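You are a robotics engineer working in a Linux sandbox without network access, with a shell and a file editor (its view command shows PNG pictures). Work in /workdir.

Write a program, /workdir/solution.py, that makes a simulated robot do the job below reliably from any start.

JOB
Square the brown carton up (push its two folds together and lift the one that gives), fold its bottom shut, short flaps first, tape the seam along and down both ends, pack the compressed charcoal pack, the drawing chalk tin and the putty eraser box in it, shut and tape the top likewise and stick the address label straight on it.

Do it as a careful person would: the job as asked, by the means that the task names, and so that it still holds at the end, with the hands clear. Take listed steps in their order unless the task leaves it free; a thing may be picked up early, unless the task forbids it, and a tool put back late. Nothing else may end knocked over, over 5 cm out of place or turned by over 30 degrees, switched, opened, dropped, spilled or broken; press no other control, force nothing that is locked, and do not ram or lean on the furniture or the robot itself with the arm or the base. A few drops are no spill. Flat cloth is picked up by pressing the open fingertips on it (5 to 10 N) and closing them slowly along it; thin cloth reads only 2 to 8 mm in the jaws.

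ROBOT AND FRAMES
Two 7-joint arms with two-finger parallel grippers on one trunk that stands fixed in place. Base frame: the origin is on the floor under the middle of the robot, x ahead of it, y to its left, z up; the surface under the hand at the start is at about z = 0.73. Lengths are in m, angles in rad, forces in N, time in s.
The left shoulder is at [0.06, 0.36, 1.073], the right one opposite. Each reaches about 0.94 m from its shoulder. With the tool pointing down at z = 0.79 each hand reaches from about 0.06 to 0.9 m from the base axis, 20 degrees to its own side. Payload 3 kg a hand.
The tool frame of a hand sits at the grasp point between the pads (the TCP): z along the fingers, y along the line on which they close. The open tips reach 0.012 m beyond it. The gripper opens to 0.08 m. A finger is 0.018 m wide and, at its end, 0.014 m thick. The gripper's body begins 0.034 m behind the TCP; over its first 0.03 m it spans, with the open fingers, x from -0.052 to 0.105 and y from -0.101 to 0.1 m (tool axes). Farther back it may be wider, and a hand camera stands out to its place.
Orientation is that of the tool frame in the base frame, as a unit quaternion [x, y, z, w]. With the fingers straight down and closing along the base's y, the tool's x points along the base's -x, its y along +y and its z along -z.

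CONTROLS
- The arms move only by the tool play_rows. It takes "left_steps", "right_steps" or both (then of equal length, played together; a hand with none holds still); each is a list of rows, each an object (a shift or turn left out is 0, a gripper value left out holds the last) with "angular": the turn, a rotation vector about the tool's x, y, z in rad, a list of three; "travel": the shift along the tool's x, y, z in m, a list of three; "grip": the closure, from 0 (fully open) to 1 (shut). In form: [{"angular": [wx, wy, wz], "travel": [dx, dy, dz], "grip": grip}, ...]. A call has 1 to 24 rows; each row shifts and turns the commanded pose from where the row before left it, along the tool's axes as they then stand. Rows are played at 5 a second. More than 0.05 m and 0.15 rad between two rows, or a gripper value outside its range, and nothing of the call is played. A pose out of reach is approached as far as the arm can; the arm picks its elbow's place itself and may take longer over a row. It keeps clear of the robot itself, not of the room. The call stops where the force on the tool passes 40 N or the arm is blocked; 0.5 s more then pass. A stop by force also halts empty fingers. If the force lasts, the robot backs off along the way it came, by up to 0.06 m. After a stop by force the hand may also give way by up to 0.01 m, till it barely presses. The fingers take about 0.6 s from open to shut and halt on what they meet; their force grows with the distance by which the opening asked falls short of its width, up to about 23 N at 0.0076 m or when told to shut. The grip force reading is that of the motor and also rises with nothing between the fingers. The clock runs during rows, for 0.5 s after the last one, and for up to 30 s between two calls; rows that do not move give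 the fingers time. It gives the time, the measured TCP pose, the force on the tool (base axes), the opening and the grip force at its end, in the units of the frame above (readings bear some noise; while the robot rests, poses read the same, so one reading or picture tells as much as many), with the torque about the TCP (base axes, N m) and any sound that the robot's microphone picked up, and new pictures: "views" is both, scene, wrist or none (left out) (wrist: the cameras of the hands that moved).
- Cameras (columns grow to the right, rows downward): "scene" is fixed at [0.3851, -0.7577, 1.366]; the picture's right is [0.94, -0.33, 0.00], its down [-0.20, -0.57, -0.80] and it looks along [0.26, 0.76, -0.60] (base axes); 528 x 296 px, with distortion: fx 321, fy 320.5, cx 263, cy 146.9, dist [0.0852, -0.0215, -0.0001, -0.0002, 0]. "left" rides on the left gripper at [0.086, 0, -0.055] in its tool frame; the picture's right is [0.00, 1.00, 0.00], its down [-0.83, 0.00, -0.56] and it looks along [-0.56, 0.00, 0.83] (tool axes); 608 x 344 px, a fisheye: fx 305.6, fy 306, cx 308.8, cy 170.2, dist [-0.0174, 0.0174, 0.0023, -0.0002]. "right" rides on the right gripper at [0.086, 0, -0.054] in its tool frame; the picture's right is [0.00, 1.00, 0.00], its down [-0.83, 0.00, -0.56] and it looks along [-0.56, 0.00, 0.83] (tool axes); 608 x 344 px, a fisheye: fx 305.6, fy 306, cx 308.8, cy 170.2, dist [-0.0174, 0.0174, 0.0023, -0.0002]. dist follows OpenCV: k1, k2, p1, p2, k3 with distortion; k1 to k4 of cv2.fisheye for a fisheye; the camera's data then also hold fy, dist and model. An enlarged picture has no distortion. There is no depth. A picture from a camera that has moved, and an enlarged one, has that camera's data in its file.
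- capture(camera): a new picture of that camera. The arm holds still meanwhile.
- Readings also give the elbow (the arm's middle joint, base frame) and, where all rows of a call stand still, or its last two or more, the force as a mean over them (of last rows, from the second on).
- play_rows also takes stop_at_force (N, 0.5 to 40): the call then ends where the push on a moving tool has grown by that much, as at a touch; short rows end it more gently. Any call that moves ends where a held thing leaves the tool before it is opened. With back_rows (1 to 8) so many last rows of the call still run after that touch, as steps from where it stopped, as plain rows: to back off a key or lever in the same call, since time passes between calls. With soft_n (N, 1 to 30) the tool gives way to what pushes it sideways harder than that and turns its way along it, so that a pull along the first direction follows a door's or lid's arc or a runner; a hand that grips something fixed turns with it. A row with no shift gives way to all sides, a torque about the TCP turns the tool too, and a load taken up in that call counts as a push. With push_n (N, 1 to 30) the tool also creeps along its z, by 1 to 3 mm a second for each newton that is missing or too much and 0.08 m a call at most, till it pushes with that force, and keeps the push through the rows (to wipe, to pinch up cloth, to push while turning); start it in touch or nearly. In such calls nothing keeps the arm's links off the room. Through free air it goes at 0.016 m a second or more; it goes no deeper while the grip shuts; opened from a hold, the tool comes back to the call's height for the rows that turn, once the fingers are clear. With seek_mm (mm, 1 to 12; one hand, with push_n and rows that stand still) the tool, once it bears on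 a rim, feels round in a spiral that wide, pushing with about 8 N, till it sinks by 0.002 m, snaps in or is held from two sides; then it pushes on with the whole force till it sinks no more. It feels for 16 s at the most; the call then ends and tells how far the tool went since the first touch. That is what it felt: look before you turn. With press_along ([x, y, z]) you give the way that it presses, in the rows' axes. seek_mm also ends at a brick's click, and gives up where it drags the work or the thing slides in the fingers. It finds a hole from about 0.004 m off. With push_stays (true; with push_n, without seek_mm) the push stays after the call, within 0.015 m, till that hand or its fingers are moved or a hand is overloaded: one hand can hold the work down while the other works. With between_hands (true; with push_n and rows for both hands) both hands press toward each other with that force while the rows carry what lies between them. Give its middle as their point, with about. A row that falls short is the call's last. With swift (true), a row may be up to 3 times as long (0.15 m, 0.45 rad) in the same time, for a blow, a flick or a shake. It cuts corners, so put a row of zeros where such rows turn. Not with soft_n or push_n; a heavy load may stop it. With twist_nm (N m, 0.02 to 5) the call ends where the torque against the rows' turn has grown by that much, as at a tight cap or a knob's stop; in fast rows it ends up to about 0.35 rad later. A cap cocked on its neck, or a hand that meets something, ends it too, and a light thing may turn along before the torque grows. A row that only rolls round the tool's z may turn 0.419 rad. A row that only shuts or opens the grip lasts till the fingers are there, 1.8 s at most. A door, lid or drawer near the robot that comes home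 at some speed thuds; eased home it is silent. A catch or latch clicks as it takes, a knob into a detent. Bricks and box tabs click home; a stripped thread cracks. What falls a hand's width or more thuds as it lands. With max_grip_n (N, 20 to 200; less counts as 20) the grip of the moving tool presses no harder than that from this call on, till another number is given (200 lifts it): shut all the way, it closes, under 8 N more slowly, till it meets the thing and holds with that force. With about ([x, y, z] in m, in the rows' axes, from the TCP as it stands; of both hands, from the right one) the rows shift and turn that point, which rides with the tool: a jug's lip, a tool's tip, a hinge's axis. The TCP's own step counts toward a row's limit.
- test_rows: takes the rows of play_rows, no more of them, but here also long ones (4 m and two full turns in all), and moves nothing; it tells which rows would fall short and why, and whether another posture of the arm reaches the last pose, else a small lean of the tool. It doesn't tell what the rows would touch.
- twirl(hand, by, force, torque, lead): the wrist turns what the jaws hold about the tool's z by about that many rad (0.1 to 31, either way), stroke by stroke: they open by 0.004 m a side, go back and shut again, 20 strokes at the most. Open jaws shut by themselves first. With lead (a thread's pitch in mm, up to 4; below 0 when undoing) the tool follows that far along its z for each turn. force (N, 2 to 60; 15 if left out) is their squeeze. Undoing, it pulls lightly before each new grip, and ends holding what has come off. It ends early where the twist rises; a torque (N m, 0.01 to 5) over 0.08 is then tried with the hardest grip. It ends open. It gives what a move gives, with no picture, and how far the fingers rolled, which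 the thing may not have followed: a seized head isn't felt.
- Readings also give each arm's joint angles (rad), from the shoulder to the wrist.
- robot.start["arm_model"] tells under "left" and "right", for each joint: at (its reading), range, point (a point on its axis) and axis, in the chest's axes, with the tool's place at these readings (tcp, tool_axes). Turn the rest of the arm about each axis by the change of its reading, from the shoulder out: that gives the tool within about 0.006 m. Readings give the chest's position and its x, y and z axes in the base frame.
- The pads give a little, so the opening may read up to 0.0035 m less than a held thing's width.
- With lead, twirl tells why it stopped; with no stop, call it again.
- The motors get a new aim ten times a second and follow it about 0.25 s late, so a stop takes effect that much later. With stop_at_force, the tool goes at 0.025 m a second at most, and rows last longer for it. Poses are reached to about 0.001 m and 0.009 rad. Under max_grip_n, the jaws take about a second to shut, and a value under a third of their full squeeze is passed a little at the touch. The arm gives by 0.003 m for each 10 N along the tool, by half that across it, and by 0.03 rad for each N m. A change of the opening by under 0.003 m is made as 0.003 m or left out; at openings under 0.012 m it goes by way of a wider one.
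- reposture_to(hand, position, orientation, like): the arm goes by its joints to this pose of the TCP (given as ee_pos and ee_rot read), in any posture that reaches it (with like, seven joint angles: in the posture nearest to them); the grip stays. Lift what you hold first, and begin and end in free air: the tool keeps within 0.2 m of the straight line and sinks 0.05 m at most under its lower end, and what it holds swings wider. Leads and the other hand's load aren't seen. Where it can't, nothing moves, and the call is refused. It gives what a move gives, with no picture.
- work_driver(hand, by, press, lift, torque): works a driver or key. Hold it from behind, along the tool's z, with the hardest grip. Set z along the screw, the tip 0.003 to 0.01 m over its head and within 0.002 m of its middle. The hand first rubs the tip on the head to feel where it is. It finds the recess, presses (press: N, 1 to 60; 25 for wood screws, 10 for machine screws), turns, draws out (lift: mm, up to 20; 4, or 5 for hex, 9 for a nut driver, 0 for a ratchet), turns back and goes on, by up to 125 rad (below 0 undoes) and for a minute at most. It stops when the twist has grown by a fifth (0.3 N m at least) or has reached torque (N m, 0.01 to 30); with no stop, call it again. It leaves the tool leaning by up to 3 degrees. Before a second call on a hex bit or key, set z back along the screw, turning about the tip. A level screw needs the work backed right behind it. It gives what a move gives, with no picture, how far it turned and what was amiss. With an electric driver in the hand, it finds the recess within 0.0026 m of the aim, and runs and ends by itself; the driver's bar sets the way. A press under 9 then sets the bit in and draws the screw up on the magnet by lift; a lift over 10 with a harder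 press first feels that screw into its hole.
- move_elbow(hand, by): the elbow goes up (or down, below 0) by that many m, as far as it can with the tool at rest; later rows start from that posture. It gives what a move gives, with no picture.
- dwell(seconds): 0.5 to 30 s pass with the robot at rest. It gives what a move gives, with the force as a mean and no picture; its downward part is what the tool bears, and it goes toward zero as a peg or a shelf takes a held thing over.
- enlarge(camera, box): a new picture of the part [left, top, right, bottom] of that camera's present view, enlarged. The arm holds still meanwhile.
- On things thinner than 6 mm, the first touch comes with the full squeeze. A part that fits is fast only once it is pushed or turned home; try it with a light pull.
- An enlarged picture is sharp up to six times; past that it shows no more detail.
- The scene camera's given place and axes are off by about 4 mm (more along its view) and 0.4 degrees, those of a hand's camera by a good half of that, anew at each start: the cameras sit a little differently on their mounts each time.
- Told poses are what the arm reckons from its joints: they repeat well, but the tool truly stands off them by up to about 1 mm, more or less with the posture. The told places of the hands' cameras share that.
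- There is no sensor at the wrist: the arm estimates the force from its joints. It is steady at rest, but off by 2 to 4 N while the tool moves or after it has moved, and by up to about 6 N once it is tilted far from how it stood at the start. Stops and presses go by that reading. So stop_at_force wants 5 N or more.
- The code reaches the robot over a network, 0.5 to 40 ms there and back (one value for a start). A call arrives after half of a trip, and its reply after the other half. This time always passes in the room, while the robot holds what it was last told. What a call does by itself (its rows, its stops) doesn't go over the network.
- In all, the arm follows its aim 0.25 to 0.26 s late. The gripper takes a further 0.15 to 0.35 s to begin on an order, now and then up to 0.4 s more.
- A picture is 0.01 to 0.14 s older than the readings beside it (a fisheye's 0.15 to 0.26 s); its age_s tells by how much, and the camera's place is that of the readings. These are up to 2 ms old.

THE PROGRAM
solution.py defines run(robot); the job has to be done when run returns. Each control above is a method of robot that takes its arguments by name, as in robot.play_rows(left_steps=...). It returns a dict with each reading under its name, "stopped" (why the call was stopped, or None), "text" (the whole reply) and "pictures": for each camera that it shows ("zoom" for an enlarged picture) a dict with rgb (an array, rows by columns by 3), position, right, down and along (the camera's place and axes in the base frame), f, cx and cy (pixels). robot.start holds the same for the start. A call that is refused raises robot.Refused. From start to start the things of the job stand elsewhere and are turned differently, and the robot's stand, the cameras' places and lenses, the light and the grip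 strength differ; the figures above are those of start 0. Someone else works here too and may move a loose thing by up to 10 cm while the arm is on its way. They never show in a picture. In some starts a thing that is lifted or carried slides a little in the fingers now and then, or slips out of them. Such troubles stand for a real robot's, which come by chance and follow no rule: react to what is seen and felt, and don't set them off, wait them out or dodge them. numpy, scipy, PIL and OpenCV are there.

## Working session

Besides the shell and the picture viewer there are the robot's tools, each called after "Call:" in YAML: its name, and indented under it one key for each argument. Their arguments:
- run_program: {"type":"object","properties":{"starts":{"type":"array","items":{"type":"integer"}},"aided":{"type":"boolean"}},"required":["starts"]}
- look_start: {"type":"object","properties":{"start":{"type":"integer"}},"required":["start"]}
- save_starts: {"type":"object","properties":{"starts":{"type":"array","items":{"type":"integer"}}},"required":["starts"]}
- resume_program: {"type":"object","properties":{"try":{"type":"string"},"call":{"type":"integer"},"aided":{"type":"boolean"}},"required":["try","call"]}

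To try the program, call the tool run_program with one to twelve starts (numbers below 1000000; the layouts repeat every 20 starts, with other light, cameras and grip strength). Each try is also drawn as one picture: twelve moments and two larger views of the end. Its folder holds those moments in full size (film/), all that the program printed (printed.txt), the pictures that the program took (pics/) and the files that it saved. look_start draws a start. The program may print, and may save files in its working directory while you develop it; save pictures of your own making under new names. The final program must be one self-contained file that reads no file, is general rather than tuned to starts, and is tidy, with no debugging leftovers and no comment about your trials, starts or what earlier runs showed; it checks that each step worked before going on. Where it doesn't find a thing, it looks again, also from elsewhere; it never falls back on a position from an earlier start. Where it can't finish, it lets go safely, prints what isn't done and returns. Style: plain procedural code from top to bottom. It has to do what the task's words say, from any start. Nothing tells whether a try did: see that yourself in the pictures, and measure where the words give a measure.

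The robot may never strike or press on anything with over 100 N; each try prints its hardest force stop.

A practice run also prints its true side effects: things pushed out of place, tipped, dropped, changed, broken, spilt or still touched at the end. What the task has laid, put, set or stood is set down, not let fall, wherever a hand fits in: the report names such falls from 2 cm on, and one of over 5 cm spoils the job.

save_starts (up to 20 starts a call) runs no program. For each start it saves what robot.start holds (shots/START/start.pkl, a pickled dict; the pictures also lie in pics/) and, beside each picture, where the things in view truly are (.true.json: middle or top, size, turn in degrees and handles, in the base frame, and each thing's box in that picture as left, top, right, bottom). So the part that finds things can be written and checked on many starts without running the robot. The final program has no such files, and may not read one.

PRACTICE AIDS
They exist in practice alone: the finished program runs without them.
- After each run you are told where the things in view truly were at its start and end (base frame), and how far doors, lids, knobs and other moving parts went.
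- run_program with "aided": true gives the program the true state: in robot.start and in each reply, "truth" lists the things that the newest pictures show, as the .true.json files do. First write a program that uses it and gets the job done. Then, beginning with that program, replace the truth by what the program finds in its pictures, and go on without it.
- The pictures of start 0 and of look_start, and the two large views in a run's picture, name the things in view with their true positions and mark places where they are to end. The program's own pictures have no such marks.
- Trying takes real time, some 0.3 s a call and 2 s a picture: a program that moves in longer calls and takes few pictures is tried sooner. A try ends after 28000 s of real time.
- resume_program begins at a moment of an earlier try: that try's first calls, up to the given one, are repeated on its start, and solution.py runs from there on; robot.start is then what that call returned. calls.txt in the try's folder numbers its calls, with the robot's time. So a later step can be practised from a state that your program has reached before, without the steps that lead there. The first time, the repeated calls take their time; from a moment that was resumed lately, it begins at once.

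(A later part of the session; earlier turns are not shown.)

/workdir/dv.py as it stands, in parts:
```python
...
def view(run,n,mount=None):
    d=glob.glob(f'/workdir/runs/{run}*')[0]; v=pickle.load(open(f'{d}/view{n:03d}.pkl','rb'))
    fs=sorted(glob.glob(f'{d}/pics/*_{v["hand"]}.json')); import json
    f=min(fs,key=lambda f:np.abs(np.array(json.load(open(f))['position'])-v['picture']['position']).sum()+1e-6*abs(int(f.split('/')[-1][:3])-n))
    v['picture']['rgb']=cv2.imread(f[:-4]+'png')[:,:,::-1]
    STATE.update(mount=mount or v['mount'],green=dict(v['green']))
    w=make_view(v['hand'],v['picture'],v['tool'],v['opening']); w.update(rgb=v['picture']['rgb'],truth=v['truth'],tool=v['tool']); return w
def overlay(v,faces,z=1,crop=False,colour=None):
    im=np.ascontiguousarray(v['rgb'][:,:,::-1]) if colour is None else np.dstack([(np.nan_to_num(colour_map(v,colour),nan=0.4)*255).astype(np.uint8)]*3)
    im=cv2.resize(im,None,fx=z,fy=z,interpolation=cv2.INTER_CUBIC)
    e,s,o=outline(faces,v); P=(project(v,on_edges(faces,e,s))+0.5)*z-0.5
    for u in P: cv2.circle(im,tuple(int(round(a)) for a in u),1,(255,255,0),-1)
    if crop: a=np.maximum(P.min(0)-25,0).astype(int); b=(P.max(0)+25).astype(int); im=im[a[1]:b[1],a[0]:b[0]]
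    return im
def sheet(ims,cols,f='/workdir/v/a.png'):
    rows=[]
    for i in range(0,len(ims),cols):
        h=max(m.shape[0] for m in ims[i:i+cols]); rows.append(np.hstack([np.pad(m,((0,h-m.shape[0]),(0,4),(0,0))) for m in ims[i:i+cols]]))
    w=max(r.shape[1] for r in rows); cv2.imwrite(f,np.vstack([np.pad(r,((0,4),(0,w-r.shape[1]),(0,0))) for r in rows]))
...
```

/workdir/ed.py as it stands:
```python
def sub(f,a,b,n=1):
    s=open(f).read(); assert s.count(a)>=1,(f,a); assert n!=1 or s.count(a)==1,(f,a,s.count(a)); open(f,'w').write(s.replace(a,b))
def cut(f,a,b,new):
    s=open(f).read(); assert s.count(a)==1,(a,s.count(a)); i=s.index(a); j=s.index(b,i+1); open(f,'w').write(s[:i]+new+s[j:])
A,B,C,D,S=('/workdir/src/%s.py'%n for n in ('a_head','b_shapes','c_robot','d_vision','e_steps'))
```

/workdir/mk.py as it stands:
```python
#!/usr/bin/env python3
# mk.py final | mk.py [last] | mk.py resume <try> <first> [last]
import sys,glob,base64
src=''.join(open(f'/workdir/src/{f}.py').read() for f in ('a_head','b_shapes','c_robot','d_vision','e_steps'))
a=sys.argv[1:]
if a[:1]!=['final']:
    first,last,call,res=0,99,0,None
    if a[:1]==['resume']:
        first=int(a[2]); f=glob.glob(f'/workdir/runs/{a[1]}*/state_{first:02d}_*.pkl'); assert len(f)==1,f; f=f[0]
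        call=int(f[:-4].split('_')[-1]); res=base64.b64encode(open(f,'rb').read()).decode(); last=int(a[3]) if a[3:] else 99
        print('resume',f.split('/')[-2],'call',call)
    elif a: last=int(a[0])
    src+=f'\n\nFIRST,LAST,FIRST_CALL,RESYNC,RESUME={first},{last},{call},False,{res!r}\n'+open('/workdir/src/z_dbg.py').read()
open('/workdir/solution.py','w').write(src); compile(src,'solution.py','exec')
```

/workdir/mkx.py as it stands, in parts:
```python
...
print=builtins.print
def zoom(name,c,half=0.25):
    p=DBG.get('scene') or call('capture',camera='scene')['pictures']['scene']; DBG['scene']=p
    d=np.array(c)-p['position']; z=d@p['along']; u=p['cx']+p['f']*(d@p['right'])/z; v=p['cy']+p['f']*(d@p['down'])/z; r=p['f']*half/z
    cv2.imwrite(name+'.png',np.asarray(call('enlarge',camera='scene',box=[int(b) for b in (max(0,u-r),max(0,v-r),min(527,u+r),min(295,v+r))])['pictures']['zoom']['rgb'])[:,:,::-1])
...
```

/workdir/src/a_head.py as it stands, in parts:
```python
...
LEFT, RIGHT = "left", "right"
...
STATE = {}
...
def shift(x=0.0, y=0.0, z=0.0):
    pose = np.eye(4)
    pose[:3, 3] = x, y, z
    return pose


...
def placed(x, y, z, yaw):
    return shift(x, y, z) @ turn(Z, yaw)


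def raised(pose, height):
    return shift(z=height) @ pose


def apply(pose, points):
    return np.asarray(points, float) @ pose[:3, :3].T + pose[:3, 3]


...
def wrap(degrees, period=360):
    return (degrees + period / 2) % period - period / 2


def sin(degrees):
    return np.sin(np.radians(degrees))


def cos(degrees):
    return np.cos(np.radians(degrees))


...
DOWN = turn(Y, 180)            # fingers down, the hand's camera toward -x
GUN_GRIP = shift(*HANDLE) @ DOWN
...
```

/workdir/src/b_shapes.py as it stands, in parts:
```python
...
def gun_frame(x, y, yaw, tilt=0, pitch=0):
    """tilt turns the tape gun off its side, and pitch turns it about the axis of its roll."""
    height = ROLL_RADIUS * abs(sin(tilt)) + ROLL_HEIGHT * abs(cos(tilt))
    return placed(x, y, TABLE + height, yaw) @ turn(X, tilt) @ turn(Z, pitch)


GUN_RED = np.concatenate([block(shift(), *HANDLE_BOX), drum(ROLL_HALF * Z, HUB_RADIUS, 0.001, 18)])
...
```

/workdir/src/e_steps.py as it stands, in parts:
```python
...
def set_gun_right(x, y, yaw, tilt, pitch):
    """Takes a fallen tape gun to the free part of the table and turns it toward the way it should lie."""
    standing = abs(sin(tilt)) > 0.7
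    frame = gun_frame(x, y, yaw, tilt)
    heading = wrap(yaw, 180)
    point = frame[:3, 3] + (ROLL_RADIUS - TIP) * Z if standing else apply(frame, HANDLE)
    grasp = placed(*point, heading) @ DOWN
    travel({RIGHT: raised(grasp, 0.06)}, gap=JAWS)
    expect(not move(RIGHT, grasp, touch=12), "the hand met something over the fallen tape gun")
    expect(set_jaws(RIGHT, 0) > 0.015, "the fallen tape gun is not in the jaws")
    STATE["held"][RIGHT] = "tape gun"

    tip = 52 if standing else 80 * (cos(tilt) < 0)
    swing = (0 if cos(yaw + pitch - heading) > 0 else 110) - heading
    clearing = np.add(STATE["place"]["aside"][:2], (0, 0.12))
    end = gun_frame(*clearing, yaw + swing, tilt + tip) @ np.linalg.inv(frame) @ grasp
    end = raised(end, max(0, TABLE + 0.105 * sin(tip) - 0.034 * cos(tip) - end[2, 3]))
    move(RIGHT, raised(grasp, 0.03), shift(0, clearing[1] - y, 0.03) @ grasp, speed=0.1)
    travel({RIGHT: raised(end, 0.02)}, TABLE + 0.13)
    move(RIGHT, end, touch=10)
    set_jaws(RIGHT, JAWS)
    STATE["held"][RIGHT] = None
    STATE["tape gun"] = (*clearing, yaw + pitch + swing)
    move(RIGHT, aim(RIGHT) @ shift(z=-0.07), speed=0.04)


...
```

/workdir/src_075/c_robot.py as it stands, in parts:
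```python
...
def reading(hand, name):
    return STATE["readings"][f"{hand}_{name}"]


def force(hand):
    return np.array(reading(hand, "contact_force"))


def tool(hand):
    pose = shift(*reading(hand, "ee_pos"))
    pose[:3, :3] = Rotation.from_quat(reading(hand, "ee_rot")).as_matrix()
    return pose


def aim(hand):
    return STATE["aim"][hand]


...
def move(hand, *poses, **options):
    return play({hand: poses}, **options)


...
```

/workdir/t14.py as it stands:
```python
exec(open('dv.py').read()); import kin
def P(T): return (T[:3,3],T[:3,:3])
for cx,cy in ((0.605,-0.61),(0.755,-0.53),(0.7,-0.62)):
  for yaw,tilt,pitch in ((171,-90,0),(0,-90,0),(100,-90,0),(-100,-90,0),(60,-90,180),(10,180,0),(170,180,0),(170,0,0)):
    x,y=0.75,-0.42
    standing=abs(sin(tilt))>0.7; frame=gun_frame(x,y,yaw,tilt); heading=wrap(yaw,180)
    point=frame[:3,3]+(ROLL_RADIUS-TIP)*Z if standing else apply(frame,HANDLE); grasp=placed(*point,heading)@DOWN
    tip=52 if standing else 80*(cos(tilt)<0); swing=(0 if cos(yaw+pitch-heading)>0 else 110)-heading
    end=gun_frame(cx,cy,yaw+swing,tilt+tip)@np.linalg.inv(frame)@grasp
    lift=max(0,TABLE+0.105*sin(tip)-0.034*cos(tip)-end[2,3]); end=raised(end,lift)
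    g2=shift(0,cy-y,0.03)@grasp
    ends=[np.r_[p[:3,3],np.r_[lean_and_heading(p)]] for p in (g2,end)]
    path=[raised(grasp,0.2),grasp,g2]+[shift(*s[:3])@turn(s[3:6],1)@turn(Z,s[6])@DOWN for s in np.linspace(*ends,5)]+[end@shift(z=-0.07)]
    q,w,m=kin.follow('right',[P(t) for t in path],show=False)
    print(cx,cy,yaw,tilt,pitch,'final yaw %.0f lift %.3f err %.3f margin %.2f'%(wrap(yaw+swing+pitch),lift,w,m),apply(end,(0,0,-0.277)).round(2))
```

```bash
cd /workdir && cat > p.py <<'EOF'
from ed import *
sub(S,'''    heading = wrap(yaw, 180)
    point =''','''    point =''')
sub(S,"grasp = placed(*point, heading) @ DOWN","grasp = placed(*point, wrap(yaw, 180)) @ DOWN")
sub(S,'''    swing = (0 if cos(yaw + pitch - heading) > 0 else 110) - heading
''','')
sub(S,"gun_frame(*clearing, yaw + swing, tilt + tip)","gun_frame(*clearing, -90, tilt + tip)")
sub(S,"(*clearing, yaw + pitch + swing)","(*clearing, pitch - 90)")
sub(S,'clearing = np.add(STATE["place"]["aside"][:2], (0, 0.12))','clearing = np.add(STATE["place"]["aside"][:2], (0, 0.08))')
EOF
python3 p.py; sed -i 's/swing=(0 if cos(yaw+pitch-heading)>0 else 110)-heading/swing=-90-yaw/; s/((0.605,-0.61),(0.755,-0.53),(0.7,-0.62))/((0.605,-0.65),(0.755,-0.58),(0.7,-0.66))/; s/x,y=0.75,-0.42/x,y=0.7,-0.42/' t14.py; python3 t14.py; python3 mk.py
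```

```text
0.605 -0.65 171 -90 0 final yaw -90 lift 0.000 err 0.000 margin 0.06 [ 0.35 -0.65  0.98]
0.605 -0.65 0 -90 0 final yaw -90 lift 0.000 err 0.000 margin 0.10 [ 0.35 -0.65  0.98]
0.605 -0.65 100 -90 0 final yaw -90 lift 0.000 err 0.000 margin 0.06 [ 0.35 -0.65  0.98]
0.605 -0.65 -100 -90 0 final yaw -90 lift 0.000 err 0.000 margin 0.07 [ 0.35 -0.65  0.98]
0.605 -0.65 60 -90 180 final yaw 90 lift 0.000 err 0.000 margin 0.63 [ 0.35 -0.65  0.98]
0.605 -0.65 10 180 0 final yaw -90 lift 0.014 err 0.077 margin 0.00 [ 0.34 -0.57  0.88]
0.605 -0.65 170 180 0 final yaw -90 lift 0.014 err 0.090 margin 0.00 [ 0.34 -0.57  0.88]
0.605 -0.65 170 0 0 final yaw -90 lift 0.000 err 0.000 margin 0.62 [ 0.58 -0.57  1.03]
0.755 -0.58 171 -90 0 final yaw -90 lift 0.000 err 0.000 margin 0.05 [ 0.5  -0.58  0.98]
0.755 -0.58 0 -90 0 final yaw -90 lift 0.000 err 0.000 margin 0.07 [ 0.5  -0.58  0.98]
0.755 -0.58 100 -90 0 final yaw -90 lift 0.000 err 0.000 margin 0.05 [ 0.5  -0.58  0.98]
0.755 -0.58 -100 -90 0 final yaw -90 lift 0.000 err 0.000 margin 0.06 [ 0.5  -0.58  0.98]
0.755 -0.58 60 -90 180 final yaw 90 lift 0.000 err 0.000 margin 0.07 [ 0.5  -0.58  0.98]
0.755 -0.58 10 180 0 final yaw -90 lift 0.014 err 0.163 margin 0.00 [ 0.49 -0.5   0.88]
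0.755 -0.58 170 180 0 final yaw -90 lift 0.014 err 0.183 margin 0.00 [ 0.49 -0.5   0.88]
0.755 -0.58 170 0 0 final yaw -90 lift 0.000 err 0.000 margin 0.72 [ 0.73 -0.5   1.03]
0.7 -0.66 171 -90 0 final yaw -90 lift 0.000 err 0.000 margin 0.16 [ 0.45 -0.66  0.98]
0.7 -0.66 0 -90 0 final yaw -90 lift 0.000 err 0.000 margin 0.18 [ 0.45 -0.66  0.98]
0.7 -0.66 100 -90 0 final yaw -90 lift 0.000 err 0.000 margin 0.16 [ 0.45 -0.66  0.98]
0.7 -0.66 -100 -90 0 final yaw -90 lift 0.000 err 0.000 margin 0.16 [ 0.45 -0.66  0.98]
0.7 -0.66 60 -90 180 final yaw 90 lift 0.000 err 0.000 margin 0.66 [ 0.45 -0.66  0.98]
0.7 -0.66 10 180 0 final yaw -90 lift 0.014 err 0.071 margin 0.00 [ 0.43 -0.58  0.88]
0.7 -0.66 170 180 0 final yaw -90 lift 0.014 err 0.084 margin 0.00 [ 0.43 -0.58  0.88]
0.7 -0.66 170 0 0 final yaw -90 lift 0.000 err 0.000 margin 0.60 [ 0.67 -0.58  1.03]
```

```bash
cd /workdir && cat > p.py <<'EOF'
from ed import *
sub(S,"    standing = abs(sin(tilt)) > 0.7\n","    standing, facing = abs(sin(tilt)) > 0.7, abs(wrap(yaw)) < 110\n")
sub(S,"grasp = placed(*point, wrap(yaw, 180)) @ DOWN","grasp = placed(*point, yaw if facing else yaw + 180) @ DOWN")
sub(S,"    tip = 52 if standing else 80 * (cos(tilt) < 0)\n","    tip = 52 if standing else 80 if facing and cos(tilt) < 0 else 0\n    yaw = -30 if facing else -80\n")
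sub(S,"gun_frame(*clearing, -90, tilt + tip)","gun_frame(*clearing, yaw, tilt + tip)")
sub(S,"(*clearing, pitch - 90)","(*clearing, yaw + pitch)")
EOF
python3 p.py; sed -i 's/swing=-90-yaw/swing=(-30 if abs(yaw)<110 else -80)-yaw/; s/heading=wrap(yaw,180)/heading=yaw if abs(yaw)<110 else yaw+180/; s/80\*(cos(tilt)<0)/80*(cos(tilt)<0 and abs(yaw)<110)/' t14.py; python3 t14.py; python3 mk.py
```

```text
0.605 -0.65 171 -90 0 final yaw -80 lift 0.000 err 0.000 margin 0.30 [ 0.36 -0.69  0.98]
0.605 -0.65 0 -90 0 final yaw -30 lift 0.000 err 0.000 margin 0.96 [ 0.48 -0.87  0.98]
0.605 -0.65 100 -90 0 final yaw -30 lift 0.000 err 0.000 margin 0.97 [ 0.48 -0.87  0.98]
0.605 -0.65 -100 -90 0 final yaw -30 lift 0.000 err 0.000 margin 0.55 [ 0.48 -0.87  0.98]
0.605 -0.65 60 -90 180 final yaw 150 lift 0.000 err 0.000 margin 0.97 [ 0.48 -0.87  0.98]
0.605 -0.65 10 180 0 final yaw -30 lift 0.014 err 0.000 margin 0.89 [ 0.4  -0.84  0.88]
0.605 -0.65 170 180 0 final yaw -80 lift 0.000 err 0.000 margin 0.55 [ 0.62 -0.57  1.03]
0.605 -0.65 170 0 0 final yaw -80 lift 0.000 err 0.000 margin 0.62 [ 0.57 -0.58  1.04]
0.755 -0.58 171 -90 0 final yaw -80 lift 0.000 err 0.000 margin 0.25 [ 0.51 -0.62  0.98]
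0.755 -0.58 0 -90 0 final yaw -30 lift 0.000 err 0.000 margin 0.75 [ 0.63 -0.8   0.98]
0.755 -0.58 100 -90 0 final yaw -30 lift 0.000 err 0.000 margin 0.76 [ 0.63 -0.8   0.98]
0.755 -0.58 -100 -90 0 final yaw -30 lift 0.000 err 0.000 margin 0.55 [ 0.63 -0.8   0.98]
0.755 -0.58 60 -90 180 final yaw 150 lift 0.000 err 0.000 margin 0.76 [ 0.63 -0.8   0.98]
0.755 -0.58 10 180 0 final yaw -30 lift 0.014 err 0.000 margin 0.79 [ 0.55 -0.77  0.88]
0.755 -0.58 170 180 0 final yaw -80 lift 0.000 err 0.000 margin 0.69 [ 0.77 -0.5   1.03]
0.755 -0.58 170 0 0 final yaw -80 lift 0.000 err 0.000 margin 0.72 [ 0.72 -0.51  1.04]
0.7 -0.66 171 -90 0 final yaw -80 lift 0.000 err 0.000 margin 0.41 [ 0.45 -0.7   0.98]
0.7 -0.66 0 -90 0 final yaw -30 lift 0.000 err 0.000 margin 0.75 [ 0.57 -0.88  0.98]
0.7 -0.66 100 -90 0 final yaw -30 lift 0.000 err 0.000 margin 0.76 [ 0.57 -0.88  0.98]
0.7 -0.66 -100 -90 0 final yaw -30 lift 0.000 err 0.000 margin 0.55 [ 0.57 -0.88  0.98]
0.7 -0.66 60 -90 180 final yaw 150 lift 0.000 err 0.000 margin 0.76 [ 0.57 -0.88  0.98]
0.7 -0.66 10 180 0 final yaw -30 lift 0.014 err 0.000 margin 0.78 [ 0.5  -0.85  0.88]
0.7 -0.66 170 180 0 final yaw -80 lift 0.000 err 0.000 margin 0.52 [ 0.71 -0.58  1.03]
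0.7 -0.66 170 0 0 final yaw -80 lift 0.000 err 0.000 margin 0.60 [ 0.66 -0.59  1.04]
```

Call:
run_program:
  starts: [7,11,4,6,2,8]
  aided: true

```text
start 7: the program ran to its end; ended at 373 s after 194 calls; force stops 0; side effects: none; picture: runs/077_start7/film.png
truly, at the start (base frame, m): brown carton middle [0.543, -0.155, 0.732], turned -90.0 degrees; compressed charcoal pack middle [0.552, 0.13, 0.76], turned -90.0 degrees; brown carton inside top [0.503, -0.155, 0.813], turned -90.0 degrees; drawing chalk tin middle [0.462, 0.145, 0.759], turned -90.0 degrees; putty eraser box middle [0.472, 0.03, 0.765], turned 0.0 degrees; address label middle [0.66, 0.09, 0.805], turned -90.0 degrees; order board middle [0.507, 0.1, 0.746], turned -90.0 degrees; brown carton back wall middle [0.543, -0.315, 0.741], turned to 178.0 degrees (shut 90.0, open 0.0); brown carton back top flap middle [0.629, -0.315, 0.741], turned to 0.0 degrees (shut 90.0, open 0.0); brown carton right wall middle [0.543, -0.345, 0.735], turned to 2.0 degrees (shut 90.0, open 0.0); brown carton right top flap middle [0.626, -0.345, 0.735], turned to -0.0 degrees (shut 90.0, open 0.0); label feeder middle [0.686, 0.09, 0.767], turned -90.0 degrees; brown carton back bottom flap middle [0.457, -0.315, 0.741], turned to 0.0 degrees (shut 90.0, open 0.0); brown carton right bottom flap middle [0.461, -0.345, 0.735], turned to -0.0 degrees (shut 90.0, open 0.0); brown carton front top flap middle [0.629, -0.155, 0.732], turned to 0.0 degrees (shut 90.0, open 0.0); brown carton left wall middle [0.543, -0.125, 0.738], turned to 2.0 degrees (shut 90.0, open 0.0)
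truly, at the end (base frame, m): brown carton middle [0.598, -0.303, 0.856], turned -1.0 degrees; compressed charcoal pack middle [0.552, 0.13, 0.76], turned -90.0 degrees; brown carton inside top [0.6, -0.222, 0.896], turned -1.0 degrees; drawing chalk tin middle [0.462, 0.145, 0.759], turned -90.0 degrees; putty eraser box middle [0.472, 0.03, 0.765], turned 0.0 degrees; address label middle [0.66, 0.09, 0.805], turned -90.0 degrees; order board middle [0.507, 0.1, 0.746], turned -90.0 degrees; brown carton front bottom flap middle [0.599, -0.271, 0.927], turned to 52.9 degrees (shut 90.0, open 0.0); red tape gun middle [0.567, -0.731, 0.759], turned 0.0 degrees; brown carton back bottom flap middle [0.608, -0.172, 0.927], turned to 53.2 degrees (shut 90.0, open 0.0); label feeder middle [0.686, 0.09, 0.767], turned -90.0 degrees; brown carton back wall middle [0.609, -0.14, 0.856], turned to 92.4 degrees (shut 90.0, open 0.0); brown carton left bottom flap middle [0.532, -0.221, 0.899], turned to 88.9 degrees (shut 90.0, open 0.0); brown carton left wall middle [0.492, -0.219, 0.856], turned to 87.6 degrees (shut 90.0, open 0.0); brown carton front top flap middle [0.598, -0.303, 0.77], turned to 0.8 degrees (shut 90.0, open 0.0)
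truly, parts that move: brown carton back wall turns from 90 (shut) to 0 (open) degrees: 178 at the start, 45 to 178 on the way, 92.4 at the end; brown carton back top flap turns from 90 (shut) to 0 (open) degrees: 0 at the start, 0 to 1.2 on the way, 1.1 at the end; brown carton right wall turns from 90 (shut) to 0 (open) degrees: 2 at the start, 2 to 135.1 on the way, 87.6 at the end; brown carton right top flap turns from 90 (shut) to 0 (open) degrees: -0 at the start, -0 to -0 on the way, 0 at the end; brown carton back bottom flap turns from 90 (shut) to 0 (open) degrees: 0 at the start, -2.4 to 90.2 on the way, 53.2 at the end; brown carton right bottom flap turns from 90 (shut) to 0 (open) degrees: -0 at the start, -0 to 148.3 on the way, 89.7 at the end; brown carton front top flap turns from 90 (shut) to 0 (open) degrees: 0 at the start, 0 to 0.8 on the way, 0.8 at the end; brown carton left wall turns from 90 (shut) to 0 (open) degrees: 2 at the start, 2 to 135.1 on the way, 87.6 at the end
[7 #133] Trouble: the tape gun has slid in the jaws
[7 #160] Trouble: the tape gun has slid in the jaws
[7 #187] Trouble: the tape gun has slid in the jaws
[7 #194] Not done: tape the bottom; turn the carton over; open the top; pack the charcoal pack; pack the chalk tin; pack the eraser box; fold the top's short flaps; fold 
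[7 #194] end #194 t373 cpu 11

start 11: the program ran to its end; ended at 356 s after 188 calls; force stops 0; side effects: parcel back bottom is still touched; parcel front bottom is still touched; picture: runs/077_start11/film.png
truly, at the start (base frame, m): brown carton middle [0.593, -0.155, 0.732], turned -90.0 degrees; compressed charcoal pack middle [0.589, 0.136, 0.76], turned -89.0 degrees; brown carton inside top [0.553, -0.155, 0.813], turned -90.0 degrees; drawing chalk tin middle [0.499, 0.151, 0.759], turned -89.0 degrees; putty eraser box middle [0.51, 0.036, 0.765], turned 1.0 degrees; address label middle [0.699, 0.033, 0.805], turned -86.0 degrees; brown carton back wall middle [0.593, -0.315, 0.741], turned to 178.0 degrees (shut 90.0, open 0.0); order board middle [0.544, 0.106, 0.746], turned -89.0 degrees; brown carton back top flap middle [0.679, -0.315, 0.741], turned to 0.0 degrees (shut 90.0, open 0.0); brown carton right wall middle [0.593, -0.345, 0.735], turned to 2.0 degrees (shut 90.0, open 0.0); brown carton right top flap middle [0.675, -0.345, 0.735], turned to -0.0 degrees (shut 90.0, open 0.0); brown carton back bottom flap middle [0.507, -0.315, 0.741], turned to 0.0 degrees (shut 90.0, open 0.0); brown carton right bottom flap middle [0.511, -0.345, 0.735], turned to -0.0 degrees (shut 90.0, open 0.0); label feeder middle [0.725, 0.035, 0.767], turned -86.0 degrees; red tape gun middle [0.661, -0.531, 0.759], turned 23.0 degrees; brown carton front top flap middle [0.679, -0.155, 0.732], turned to 0.0 degrees (shut 90.0, open 0.0)
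truly, at the end (base frame, m): brown carton middle [0.608, -0.325, 0.856], turned 0.0 degrees; compressed charcoal pack middle [0.589, 0.136, 0.76], turned -89.0 degrees; brown carton inside top [0.608, -0.243, 0.896], turned 0.0 degrees; drawing chalk tin middle [0.499, 0.151, 0.759], turned -89.0 degrees; putty eraser box middle [0.51, 0.036, 0.765], turned 1.0 degrees; address label middle [0.699, 0.033, 0.805], turned -86.0 degrees; brown carton left bottom flap middle [0.54, -0.244, 0.898], turned to 89.7 degrees (shut 90.0, open 0.0); brown carton front bottom flap middle [0.608, -0.284, 0.906], turned to 84.4 degrees (shut 90.0, open 0.0); brown carton back bottom flap middle [0.615, -0.202, 0.906], turned to 85.1 degrees (shut 90.0, open 0.0); brown carton left wall middle [0.499, -0.242, 0.856], turned to 87.6 degrees (shut 90.0, open 0.0); brown carton back wall middle [0.615, -0.161, 0.856], turned to 92.4 degrees (shut 90.0, open 0.0); brown carton right bottom flap middle [0.682, -0.241, 0.898], turned to 89.7 degrees (shut 90.0, open 0.0); brown carton left top flap middle [0.499, -0.242, 0.774], turned to -0.0 degrees (shut 90.0, open 0.0); brown carton front top flap middle [0.608, -0.323, 0.77], turned to 1.6 degrees (shut 90.0, open 0.0); brown carton back top flap middle [0.615, -0.161, 0.77], turned to 0.4 degrees (shut 90.0, open 0.0); brown carton right top flap middle [0.723, -0.243, 0.774], turned to 0.2 degrees (shut 90.0, open 0.0)
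truly, parts that move: brown carton back wall turns from 90 (shut) to 0 (open) degrees: 178 at the start, 45 to 178 on the way, 92.4 at the end; brown carton back top flap turns from 90 (shut) to 0 (open) degrees: 0 at the start, 0 to 1.4 on the way, 0.4 at the end; brown carton right wall turns from 90 (shut) to 0 (open) degrees: 2 at the start, 2 to 135.1 on the way, 87.6 at the end; brown carton right top flap turns from 90 (shut) to 0 (open) degrees: -0 at the start, -0 to 0.2 on the way, 0.2 at the end; brown carton back bottom flap turns from 90 (shut) to 0 (open) degrees: 0 at the start, -2.5 to 90 on the way, 85.1 at the end; brown carton right bottom flap turns from 90 (shut) to 0 (open) degrees: -0 at the start, -0 to 147.6 on the way, 89.7 at the end; brown carton front top flap turns from 90 (shut) to 0 (open) degrees: 0 at the start, 0 to 1.6 on the way, 1.6 at the end; brown carton left bottom flap turns from 90 (shut) to 0 (open) degrees: 0 at the start, 0 to 148 on the way, 89.7 at the end
[7 #133] Trouble: the tape gun has slid in the jaws
[7 #160] Trouble: the tape gun has slid in the jaws
[7 #187] Trouble: the tape gun has slid in the jaws
[7 #188] Trouble while letting go: stopped in row 12 (right hand): the held thing left the tool; the commanded pose is now the measured one
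[7 #188] Not done: tape the bottom; turn the carton over; open the top; pack the charcoal pack; pack the chalk tin; pack the eraser box; fold the top's short flaps; fold 
[7 #188] end #188 t356 cpu 10

start 4: the program ran to its end; ended at 364 s after 187 calls; force stops 0; side effects: none; picture: runs/077_start4/film.png
truly, at the start (base frame, m): brown carton middle [0.542, -0.07, 0.732], turned -95.0 degrees; compressed charcoal pack middle [0.57, 0.223, 0.76], turned -84.0 degrees; brown carton inside top [0.503, -0.067, 0.813], turned -95.0 degrees; drawing chalk tin middle [0.479, 0.229, 0.759], turned -84.0 degrees; putty eraser box middle [0.5, 0.115, 0.765], turned 6.0 degrees; address label middle [0.685, 0.222, 0.805], turned -95.0 degrees; brown carton back wall middle [0.528, -0.229, 0.741], turned to 178.0 degrees (shut 90.0, open 0.0); brown carton back bottom flap middle [0.442, -0.222, 0.741], turned to 0.0 degrees (shut 90.0, open 0.0); brown carton right wall middle [0.526, -0.26, 0.735], turned to 2.0 degrees (shut 90.0, open 0.0); brown carton right bottom flap middle [0.444, -0.252, 0.735], turned to -0.0 degrees (shut 90.0, open 0.0); brown carton back top flap middle [0.614, -0.237, 0.741], turned to 0.0 degrees (shut 90.0, open 0.0); brown carton right top flap middle [0.608, -0.267, 0.735], turned to -0.0 degrees (shut 90.0, open 0.0); brown carton front bottom flap middle [0.456, -0.062, 0.732], turned to 0.0 degrees (shut 90.0, open 0.0); brown carton left wall middle [0.545, -0.04, 0.738], turned to 2.0 degrees (shut 90.0, open 0.0); brown carton left bottom flap middle [0.463, -0.033, 0.738], turned to 0.0 degrees (shut 90.0, open 0.0); brown carton front top flap middle [0.628, -0.078, 0.732], turned to 0.0 degrees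 (shut 90.0, open 0.0)
truly, at the end (base frame, m): brown carton middle [0.598, -0.251, 0.856], turned -1.0 degrees; compressed charcoal pack middle [0.57, 0.223, 0.76], turned -84.0 degrees; brown carton inside top [0.599, -0.169, 0.896], turned -1.0 degrees; drawing chalk tin middle [0.479, 0.229, 0.759], turned -84.0 degrees; putty eraser box middle [0.5, 0.115, 0.765], turned 6.0 degrees; address label middle [0.685, 0.222, 0.805], turned -95.0 degrees; brown carton back bottom flap middle [0.606, -0.12, 0.926], turned to 53.3 degrees (shut 90.0, open 0.0); order board middle [0.528, 0.189, 0.746], turned -84.0 degrees; red tape gun middle [0.565, -0.654, 0.759], turned 0.0 degrees; brown carton back wall middle [0.607, -0.088, 0.856], turned to 92.4 degrees (shut 90.0, open 0.0); brown carton left bottom flap middle [0.531, -0.17, 0.898], turned to 89.7 degrees (shut 90.0, open 0.0); brown carton left wall middle [0.491, -0.168, 0.856], turned to 87.6 degrees (shut 90.0, open 0.0); label feeder middle [0.711, 0.22, 0.767], turned -95.0 degrees; brown carton front bottom flap middle [0.599, -0.219, 0.926], turned to 53.3 degrees (shut 90.0, open 0.0); brown carton back top flap middle [0.607, -0.088, 0.77], turned to 1.1 degrees (shut 90.0, open 0.0); brown carton right bottom flap middle [0.674, -0.169, 0.897], turned to 92.3 degrees (shut 90.0, open 0.0)
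truly, parts that move: brown carton back wall turns from 90 (shut) to 0 (open) degrees: 178 at the start, 45 to 178 on the way, 92.4 at the end; brown carton back bottom flap turns from 90 (shut) to 0 (open) degrees: 0 at the start, -2.3 to 90.3 on the way, 53.3 at the end; brown carton right wall turns from 90 (shut) to 0 (open) degrees: 2 at the start, 2 to 135.1 on the way, 87.6 at the end; brown carton right bottom flap turns from 90 (shut) to 0 (open) degrees: -0 at the start, -0 to 152.9 on the way, 92.3 at the end; brown carton back top flap turns from 90 (shut) to 0 (open) degrees: 0 at the start, 0 to 1.1 on the way, 1.1 at the end; brown carton right top flap turns from 90 (shut) to 0 (open) degrees: -0 at the start, -0 to -0 on the way, -0 at the end; brown carton front bottom flap turns from 90 (shut) to 0 (open) degrees: 0 at the start, -0.3 to 90.2 on the way, 53.3 at the end; brown carton left wall turns from 90 (shut) to 0 (open) degrees: 2 at the start, 2 to 135.1 on the way, 87.6 at the end
[7 #128] Trouble: the tape gun has slid in the jaws
[7 #153] Trouble: the tape gun has slid in the jaws
[7 #180] Trouble: the tape gun has slid in the jaws
[7 #187] Not done: tape the bottom; turn the carton over; open the top; pack the charcoal pack; pack the chalk tin; pack the eraser box; fold the top's short flaps; fold 
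[7 #187] end #187 t364 cpu 10

start 6: the program ran to its end; ended at 369 s after 188 calls; force stops 0; side effects: none; picture: runs/077_start6/film.png
truly, at the start (base frame, m): brown carton middle [0.562, -0.218, 0.732], turned -10.0 degrees; compressed charcoal pack middle [0.501, 0.088, 0.76], turned 84.0 degrees; brown carton inside top [0.555, -0.257, 0.813], turned -10.0 degrees; drawing chalk tin middle [0.589, 0.064, 0.759], turned 84.0 degrees; putty eraser box middle [0.59, 0.179, 0.765], turned 174.0 degrees; address label middle [0.724, 0.109, 0.805], turned -96.0 degrees; order board middle [0.548, 0.113, 0.746], turned 84.0 degrees; brown carton left bottom flap middle [0.518, -0.294, 0.738], turned to 0.0 degrees (shut 90.0, open 0.0); brown carton left wall middle [0.532, -0.213, 0.738], turned to 2.0 degrees (shut 90.0, open 0.0); brown carton front bottom flap middle [0.547, -0.303, 0.732], turned to 0.0 degrees (shut 90.0, open 0.0); label feeder middle [0.75, 0.106, 0.767], turned -96.0 degrees; brown carton left top flap middle [0.546, -0.132, 0.738], turned to 0.0 degrees (shut 90.0, open 0.0); brown carton front top flap middle [0.576, -0.133, 0.732], turned to 0.0 degrees (shut 90.0, open 0.0); brown carton back bottom flap middle [0.705, -0.33, 0.741], turned to 0.0 degrees (shut 90.0, open 0.0); brown carton back wall middle [0.719, -0.245, 0.741], turned to 178.0 degrees (shut 90.0, open 0.0)
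truly, at the end (base frame, m): brown carton middle [0.604, -0.3, 0.856], turned 0.0 degrees; compressed charcoal pack middle [0.501, 0.088, 0.76], turned 84.0 degrees; brown carton inside top [0.604, -0.218, 0.896], turned 0.0 degrees; drawing chalk tin middle [0.589, 0.064, 0.759], turned 84.0 degrees; putty eraser box middle [0.59, 0.179, 0.765], turned 174.0 degrees; address label middle [0.724, 0.109, 0.805], turned -96.0 degrees; order board middle [0.548, 0.113, 0.746], turned 84.0 degrees; brown carton front bottom flap middle [0.604, -0.268, 0.927], turned to 52.9 degrees (shut 90.0, open 0.0); brown carton back bottom flap middle [0.61, -0.169, 0.927], turned to 53.0 degrees (shut 90.0, open 0.0); red tape gun middle [0.616, -0.727, 0.759], turned 0.0 degrees; brown carton back wall middle [0.61, -0.137, 0.856], turned to 92.4 degrees (shut 90.0, open 0.0); brown carton left bottom flap middle [0.536, -0.22, 0.899], turned to 88.9 degrees (shut 90.0, open 0.0); brown carton left wall middle [0.495, -0.219, 0.856], turned to 87.6 degrees (shut 90.0, open 0.0); label feeder middle [0.75, 0.106, 0.767], turned -96.0 degrees
truly, parts that move: brown carton left bottom flap turns from 90 (shut) to 0 (open) degrees: 0 at the start, 0 to 146.6 on the way, 88.9 at the end; brown carton left wall turns from 90 (shut) to 0 (open) degrees: 2 at the start, 2 to 135.1 on the way, 87.6 at the end; brown carton front bottom flap turns from 90 (shut) to 0 (open) degrees: 0 at the start, 0 to 89.8 on the way, 52.9 at the end; brown carton left top flap turns from 90 (shut) to 0 (open) degrees: 0 at the start, 0 to 0 on the way, 0 at the end; brown carton front top flap turns from 90 (shut) to 0 (open) degrees: 0 at the start, 0 to 1.7 on the way, 1.4 at the end; brown carton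 back bottom flap turns from 90 (shut) to 0 (open) degrees: 0 at the start, -2.3 to 90.2 on the way, 53 at the end; brown carton back wall turns from 90 (shut) to 0 (open) degrees: 178 at the start, 45 to 178 on the way, 92.4 at the end; brown carton back top flap turns from 90 (shut) to 0 (open) degrees: 0 at the start, 0 to 1.2 on the way, 0.1 at the end
[7 #129] Trouble: the tape gun has slid in the jaws
[7 #154] Trouble: the tape gun has slid in the jaws
[7 #181] Trouble: the tape gun has slid in the jaws
[7 #188] Not done: tape the bottom; turn the carton over; open the top; pack the charcoal pack; pack the chalk tin; pack the eraser box; fold the top's short flaps; fold 
[7 #188] end #188 t369 cpu 10

start 2: the program ran to its end; ended at 362 s after 189 calls; force stops 0; side effects: none; picture: runs/077_start2/film.png
truly, at the start (base frame, m): brown carton middle [0.698, -0.082, 0.732], turned -92.0 degrees; compressed charcoal pack middle [0.607, 0.13, 0.76], turned 88.0 degrees; brown carton inside top [0.658, -0.081, 0.813], turned -92.0 degrees; drawing chalk tin middle [0.696, 0.112, 0.759], turned 88.0 degrees; putty eraser box middle [0.69, 0.227, 0.765], turned 178.0 degrees; address label middle [0.818, 0.123, 0.805], turned -85.0 degrees; brown carton back bottom flap middle [0.607, -0.24, 0.741], turned to 0.0 degrees (shut 90.0, open 0.0); brown carton right bottom flap middle [0.61, -0.27, 0.735], turned to -0.0 degrees (shut 90.0, open 0.0); brown carton front bottom flap middle [0.611, -0.08, 0.732], turned to 0.0 degrees (shut 90.0, open 0.0); brown carton left bottom flap middle [0.616, -0.05, 0.738], turned to 0.0 degrees (shut 90.0, open 0.0); order board middle [0.653, 0.158, 0.746], turned 88.0 degrees; brown carton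 back wall middle [0.693, -0.242, 0.741], turned to 178.0 degrees (shut 90.0, open 0.0); brown carton right wall middle [0.693, -0.272, 0.735], turned to 2.0 degrees (shut 90.0, open 0.0); brown carton left wall middle [0.699, -0.052, 0.738], turned to 2.0 degrees (shut 90.0, open 0.0); brown carton back top flap middle [0.78, -0.244, 0.741], turned to 0.0 degrees (shut 90.0, open 0.0); brown carton right top flap middle [0.775, -0.274, 0.735], turned to -0.0 degrees (shut 90.0, open 0.0)
truly, at the end (base frame, m): brown carton middle [0.628, -0.249, 0.856], turned -2.0 degrees; compressed charcoal pack middle [0.607, 0.13, 0.76], turned 88.0 degrees; brown carton inside top [0.632, -0.167, 0.896], turned -2.0 degrees; drawing chalk tin middle [0.696, 0.112, 0.759], turned 88.0 degrees; putty eraser box middle [0.69, 0.227, 0.765], turned 178.0 degrees; address label middle [0.818, 0.123, 0.805], turned -85.0 degrees; brown carton back bottom flap middle [0.64, -0.118, 0.927], turned to 53.1 degrees (shut 90.0, open 0.0); brown carton back wall middle [0.642, -0.086, 0.856], turned to 92.4 degrees (shut 90.0, open 0.0); brown carton left bottom flap middle [0.564, -0.166, 0.899], turned to 88.8 degrees (shut 90.0, open 0.0); order board middle [0.653, 0.158, 0.746], turned 88.0 degrees; brown carton left wall middle [0.523, -0.163, 0.856], turned to 87.6 degrees (shut 90.0, open 0.0); brown carton front bottom flap middle [0.63, -0.217, 0.927], turned to 53.1 degrees (shut 90.0, open 0.0); red tape gun middle [0.716, -0.676, 0.759], turned 0.0 degrees; brown carton back top flap middle [0.642, -0.087, 0.77], turned to 1.1 degrees (shut 90.0, open 0.0); brown carton right bottom flap middle [0.706, -0.169, 0.898], turned to 90.9 degrees (shut 90.0, open 0.0)
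truly, parts that move: brown carton back bottom flap turns from 90 (shut) to 0 (open) degrees: 0 at the start, -2.3 to 90 on the way, 53.1 at the end; brown carton right bottom flap turns from 90 (shut) to 0 (open) degrees: -0 at the start, -0 to 151.8 on the way, 90.9 at the end; brown carton front bottom flap turns from 90 (shut) to 0 (open) degrees: 0 at the start, 0 to 90.1 on the way, 53.1 at the end; brown carton left bottom flap turns from 90 (shut) to 0 (open) degrees: 0 at the start, 0 to 145.9 on the way, 88.8 at the end; brown carton back wall turns from 90 (shut) to 0 (open) degrees: 178 at the start, 45 to 178 on the way, 92.4 at the end; brown carton right wall turns from 90 (shut) to 0 (open) degrees: 2 at the start, 2 to 135.1 on the way, 87.6 at the end; brown carton left wall turns from 90 (shut) to 0 (open) degrees: 2 at the start, 2 to 135.1 on the way, 87.6 at the end; brown carton back top flap turns from 90 (shut) to 0 (open) degrees: 0 at the start, 0 to 1.1 on the way, 1.1 at the end
[7 #128] Trouble: the tape gun has slid in the jaws
[7 #155] Trouble: the tape gun has slid in the jaws
[7 #180] Trouble: the tape gun has slid in the jaws
[7 #189] Not done: tape the bottom; turn the carton over; open the top; pack the charcoal pack; pack the chalk tin; pack the eraser box; fold the top's short flaps; fold 
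[7 #189] end #189 t362 cpu 9

start 8: the program ran to its end; ended at 373 s after 192 calls; force stops 0; side effects: none; picture: runs/077_start8/film.png
truly, at the start (base frame, m): brown carton middle [0.643, -0.155, 0.732], turned -90.0 degrees; compressed charcoal pack middle [0.654, 0.12, 0.76], turned -95.0 degrees; brown carton inside top [0.603, -0.155, 0.813], turned -90.0 degrees; drawing chalk tin middle [0.565, 0.142, 0.759], turned -95.0 degrees; putty eraser box middle [0.566, 0.027, 0.765], turned -5.0 degrees; address label middle [0.775, 0.032, 0.805], turned -104.0 degrees; brown carton back bottom flap middle [0.557, -0.315, 0.741], turned to 0.0 degrees (shut 90.0, open 0.0); brown carton front bottom flap middle [0.557, -0.155, 0.732], turned to 0.0 degrees (shut 90.0, open 0.0); brown carton right bottom flap middle [0.561, -0.345, 0.735], turned to -0.0 degrees (shut 90.0, open 0.0); brown carton left bottom flap middle [0.561, -0.125, 0.738], turned to 0.0 degrees (shut 90.0, open 0.0); order board middle [0.606, 0.094, 0.746], turned -95.0 degrees; brown carton back wall middle [0.643, -0.315, 0.741], turned to 178.0 degrees (shut 90.0, open 0.0); brown carton left wall middle [0.643, -0.125, 0.738], turned to 2.0 degrees (shut 90.0, open 0.0); brown carton back top flap middle [0.729, -0.315, 0.741], turned to 0.0 degrees (shut 90.0, open 0.0); brown carton front top flap middle [0.729, -0.155, 0.732], turned to 0.0 degrees (shut 90.0, open 0.0); brown carton left top flap middle [0.725, -0.125, 0.738], turned to 0.0 degrees (shut 90.0, open 0.0)
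truly, at the end (base frame, m): brown carton middle [0.603, -0.322, 0.856], turned -1.0 degrees; compressed charcoal pack middle [0.654, 0.12, 0.76], turned -95.0 degrees; brown carton inside top [0.604, -0.241, 0.896], turned -1.0 degrees; drawing chalk tin middle [0.565, 0.142, 0.759], turned -95.0 degrees; putty eraser box middle [0.566, 0.027, 0.765], turned -5.0 degrees; address label middle [0.775, 0.032, 0.805], turned -104.0 degrees; brown carton front bottom flap middle [0.603, -0.29, 0.927], turned to 52.5 degrees (shut 90.0, open 0.0); order board middle [0.606, 0.094, 0.746], turned -95.0 degrees; brown carton left bottom flap middle [0.536, -0.241, 0.898], turned to 89.9 degrees (shut 90.0, open 0.0); brown carton back bottom flap middle [0.612, -0.191, 0.927], turned to 52.7 degrees (shut 90.0, open 0.0); brown carton left wall middle [0.496, -0.239, 0.856], turned to 87.6 degrees (shut 90.0, open 0.0); brown carton back wall middle [0.612, -0.159, 0.856], turned to 92.4 degrees (shut 90.0, open 0.0); red tape gun middle [0.663, -0.75, 0.759], turned 0.0 degrees; brown carton front top flap middle [0.603, -0.322, 0.77], turned to 0.9 degrees (shut 90.0, open 0.0); brown carton right bottom flap middle [0.679, -0.241, 0.899], turned to 89.4 degrees (shut 90.0, open 0.0)
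truly, parts that move: brown carton back bottom flap turns from 90 (shut) to 0 (open) degrees: 0 at the start, -2.4 to 89.4 on the way, 52.7 at the end; brown carton front bottom flap turns from 90 (shut) to 0 (open) degrees: 0 at the start, 0 to 89.9 on the way, 52.5 at the end; brown carton right bottom flap turns from 90 (shut) to 0 (open) degrees: -0 at the start, -0 to 148 on the way, 89.4 at the end; brown carton left bottom flap turns from 90 (shut) to 0 (open) degrees: 0 at the start, 0 to 149.7 on the way, 89.9 at the end; brown carton back wall turns from 90 (shut) to 0 (open) degrees: 178 at the start, 45 to 178 on the way, 92.4 at the end; brown carton left wall turns from 90 (shut) to 0 (open) degrees: 2 at the start, 2 to 135.1 on the way, 87.6 at the end; brown carton back top flap turns from 90 (shut) to 0 (open) degrees: 0 at the start, 0 to 1.4 on the way, 1.1 at the end; brown carton front top flap turns from 90 (shut) to 0 (open) degrees: 0 at the start, 0 to 1 on the way, 0.9 at the end
[7 #129] Trouble: the tape gun has slid in the jaws
[7 #156] Trouble: the tape gun has slid in the jaws
[7 #183] Trouble: the tape gun has slid in the jaws
[7 #192] Not done: tape the bottom; turn the carton over; open the top; pack the charcoal pack; pack the chalk tin; pack the eraser box; fold the top's short flaps; fold 
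[7 #192] end #192 t373 cpu 9
```

```bash
cd /workdir && grep -h SEATED runs/077_start*/dbg.txt | tr '\n' ' '; ./lg 077_start11 183 188 | cut -c1-100; ./lg 077_start11 160 162 | cut -c1-100; sed -n '/== 7/,/SEATED/p' runs/077_start7/dbg.txt; cat > t15.py <<'EOF'
exec(open('dv.py').read())
ims=[]
for run,n in (('077_start7',133),('077_start4',128),('077_start4',153)):
    v=view(run,n); F=apply(v['tool']@np.linalg.inv(GUN_GRIP),GUN_RED)
    ims+=[overlay(v,F),overlay(v,F,colour='red')]
sheet(ims,2)
EOF
python3 t15.py
```

```text
SEATED 0.3333333333333333 SEATED 0.3246753246753247 SEATED 0.22727272727272727 SEATED 0.3246753246753247 SEATED 0.3333333333333333 SEATED 0.3246753246753247 SEATED 0.3333333333333333 SEATED 0.3289473684210526 SEATED 0.3289473684210526 SEATED 0.3333333333333333 SEATED 0.16666666666666666 SEATED 0.3246753246753247 SEATED 0.16891891891891891 SEATED 0.1644736842105263 SEATED 0.1644736842105263 SEATED 0.2027027027027027 SEATED 0.3246753246753247 SEATED 0.16666666666666666 183 t344 take_gun:757| R[0.5724,-0.7674,0.7777] F[-1.1,0.2,-4.1] o0.0220 | bbf=89 fbf=89 lbf=90 lw=8
184 t350 run_gun:1081| R[0.7268,-0.4621,1.0456] F[-3.5,-2.0,-2.4] o0.0219 | bbf=89 fbf=89 lbf=90 lw=
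185 t350 run_gun:1081| R[0.7344,-0.4577,1.0578] F[-4.2,-3.1,-1.1] o0.0219 | bbf=89 fbf=89 lbf=90 lw=
186 t353 roll:1029| R[0.7803,-0.2375,1.0412] F[-1.6,-1.7,-0.5] o0.0219 | bbf=90 fbf=89 lbf=90 lw=88 
188 t356 let_go:1308| R[0.7805,-0.3445,1.1213] F[-4.8,-2.1,2.5] o0.0000 | bbf=85 fbf=84 lbf=90 lw=88
161 t304 let_go:1308| R[0.7874,-0.4617,1.1228] F[-1.6,-0.4,-0.3] o0.0219 | bbf=90 fbf=89 lbf=90 lw=8
162 t309 travel:414| R[0.5731,-0.7673,0.7778] F[-1.2,1.1,-2.6] o0.0219 | bbf=90 fbf=89 lbf=90 lw=88 
== 7 tape the bottom  #115 t214
  fit 117 brown stan q0.82 (0.624 -0.222 -0.8) [88 52 56 89 88] err 0.8 0.4 0.2 bbf=52 fbf=53 lbf=89 lw=88 rbf=90
SHARES [np.float64(0.047619047619047616), np.float64(0.0)]
  fit 121 red gun_ q1.00 (0.604 -0.720 0.3) err 3.1 2.0 0.3 
  fit 125 red gun_ q1.00 (0.605 -0.720 0.5) err 4.1 2.0 0.5 
SEATED 0.16891891891891891
```

View /workdir/v/a.png

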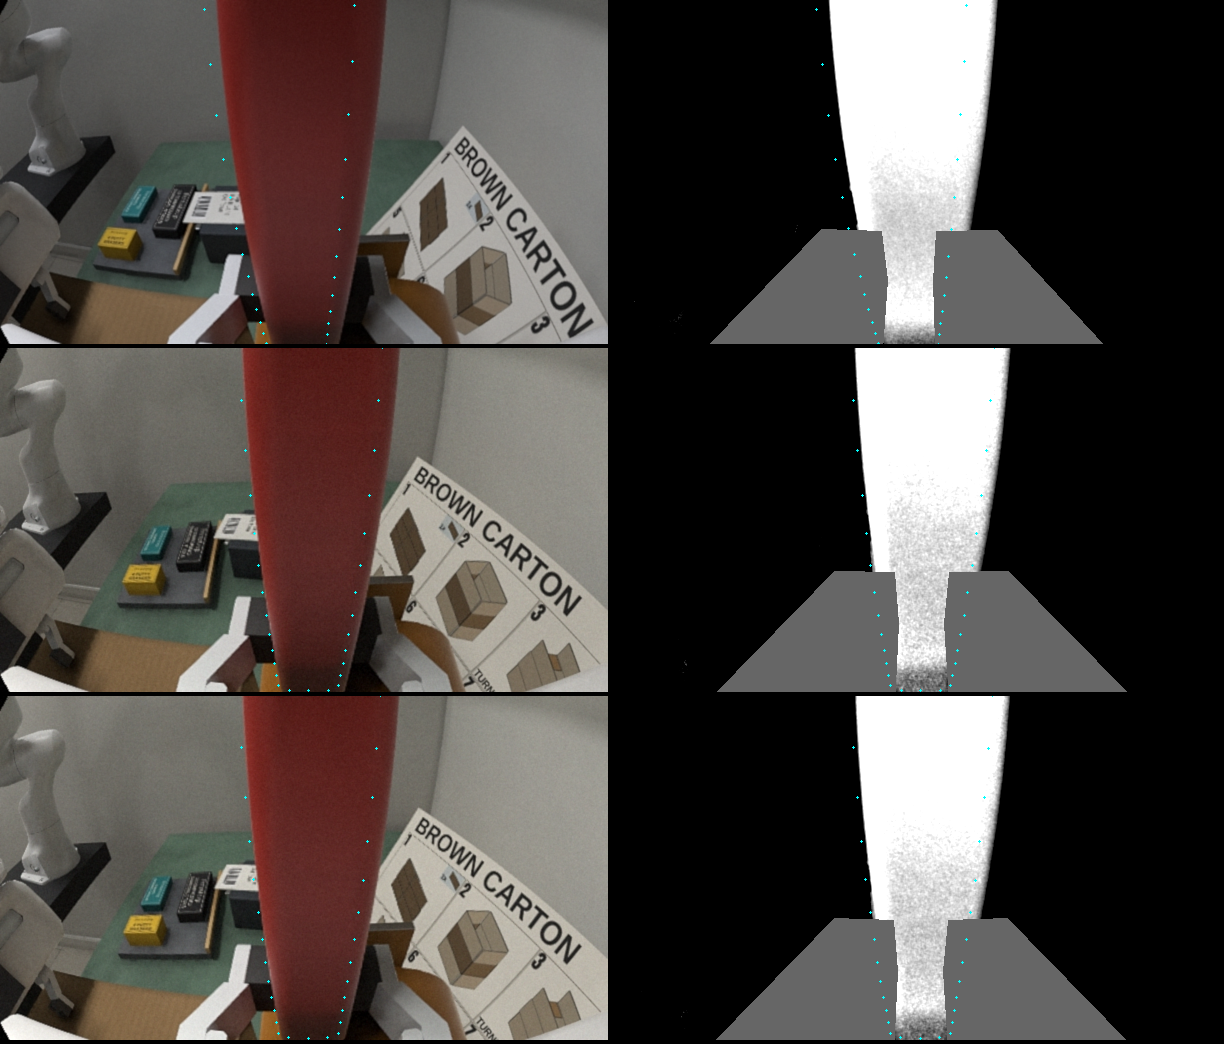

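```bash
cd /workdir && cat > x.py <<'EOF'
def experiment():
    STATE['held'][RIGHT]='tape gun'
    move(RIGHT, raised(aim(RIGHT),0.08), speed=0.08)
    try:
        for k in range(11):
            move(RIGHT, shift(y=-0.02)@aim(RIGHT), speed=0.08)
            print(k, np.round(tool(RIGHT)[:3,3],3), force(RIGHT), reading(RIGHT,'opening'), np.round(reading(RIGHT,'joint angles'),2))
            if k==4: zoom('a',(0.75,-0.3,1.0),0.35)
    except Trouble as t: print(t)
    zoom('b',(0.75,-0.3,0.9),0.35)
EOF
python3 mkx.py 077_start11 7 187 x.py
```

```text
(no output)
```

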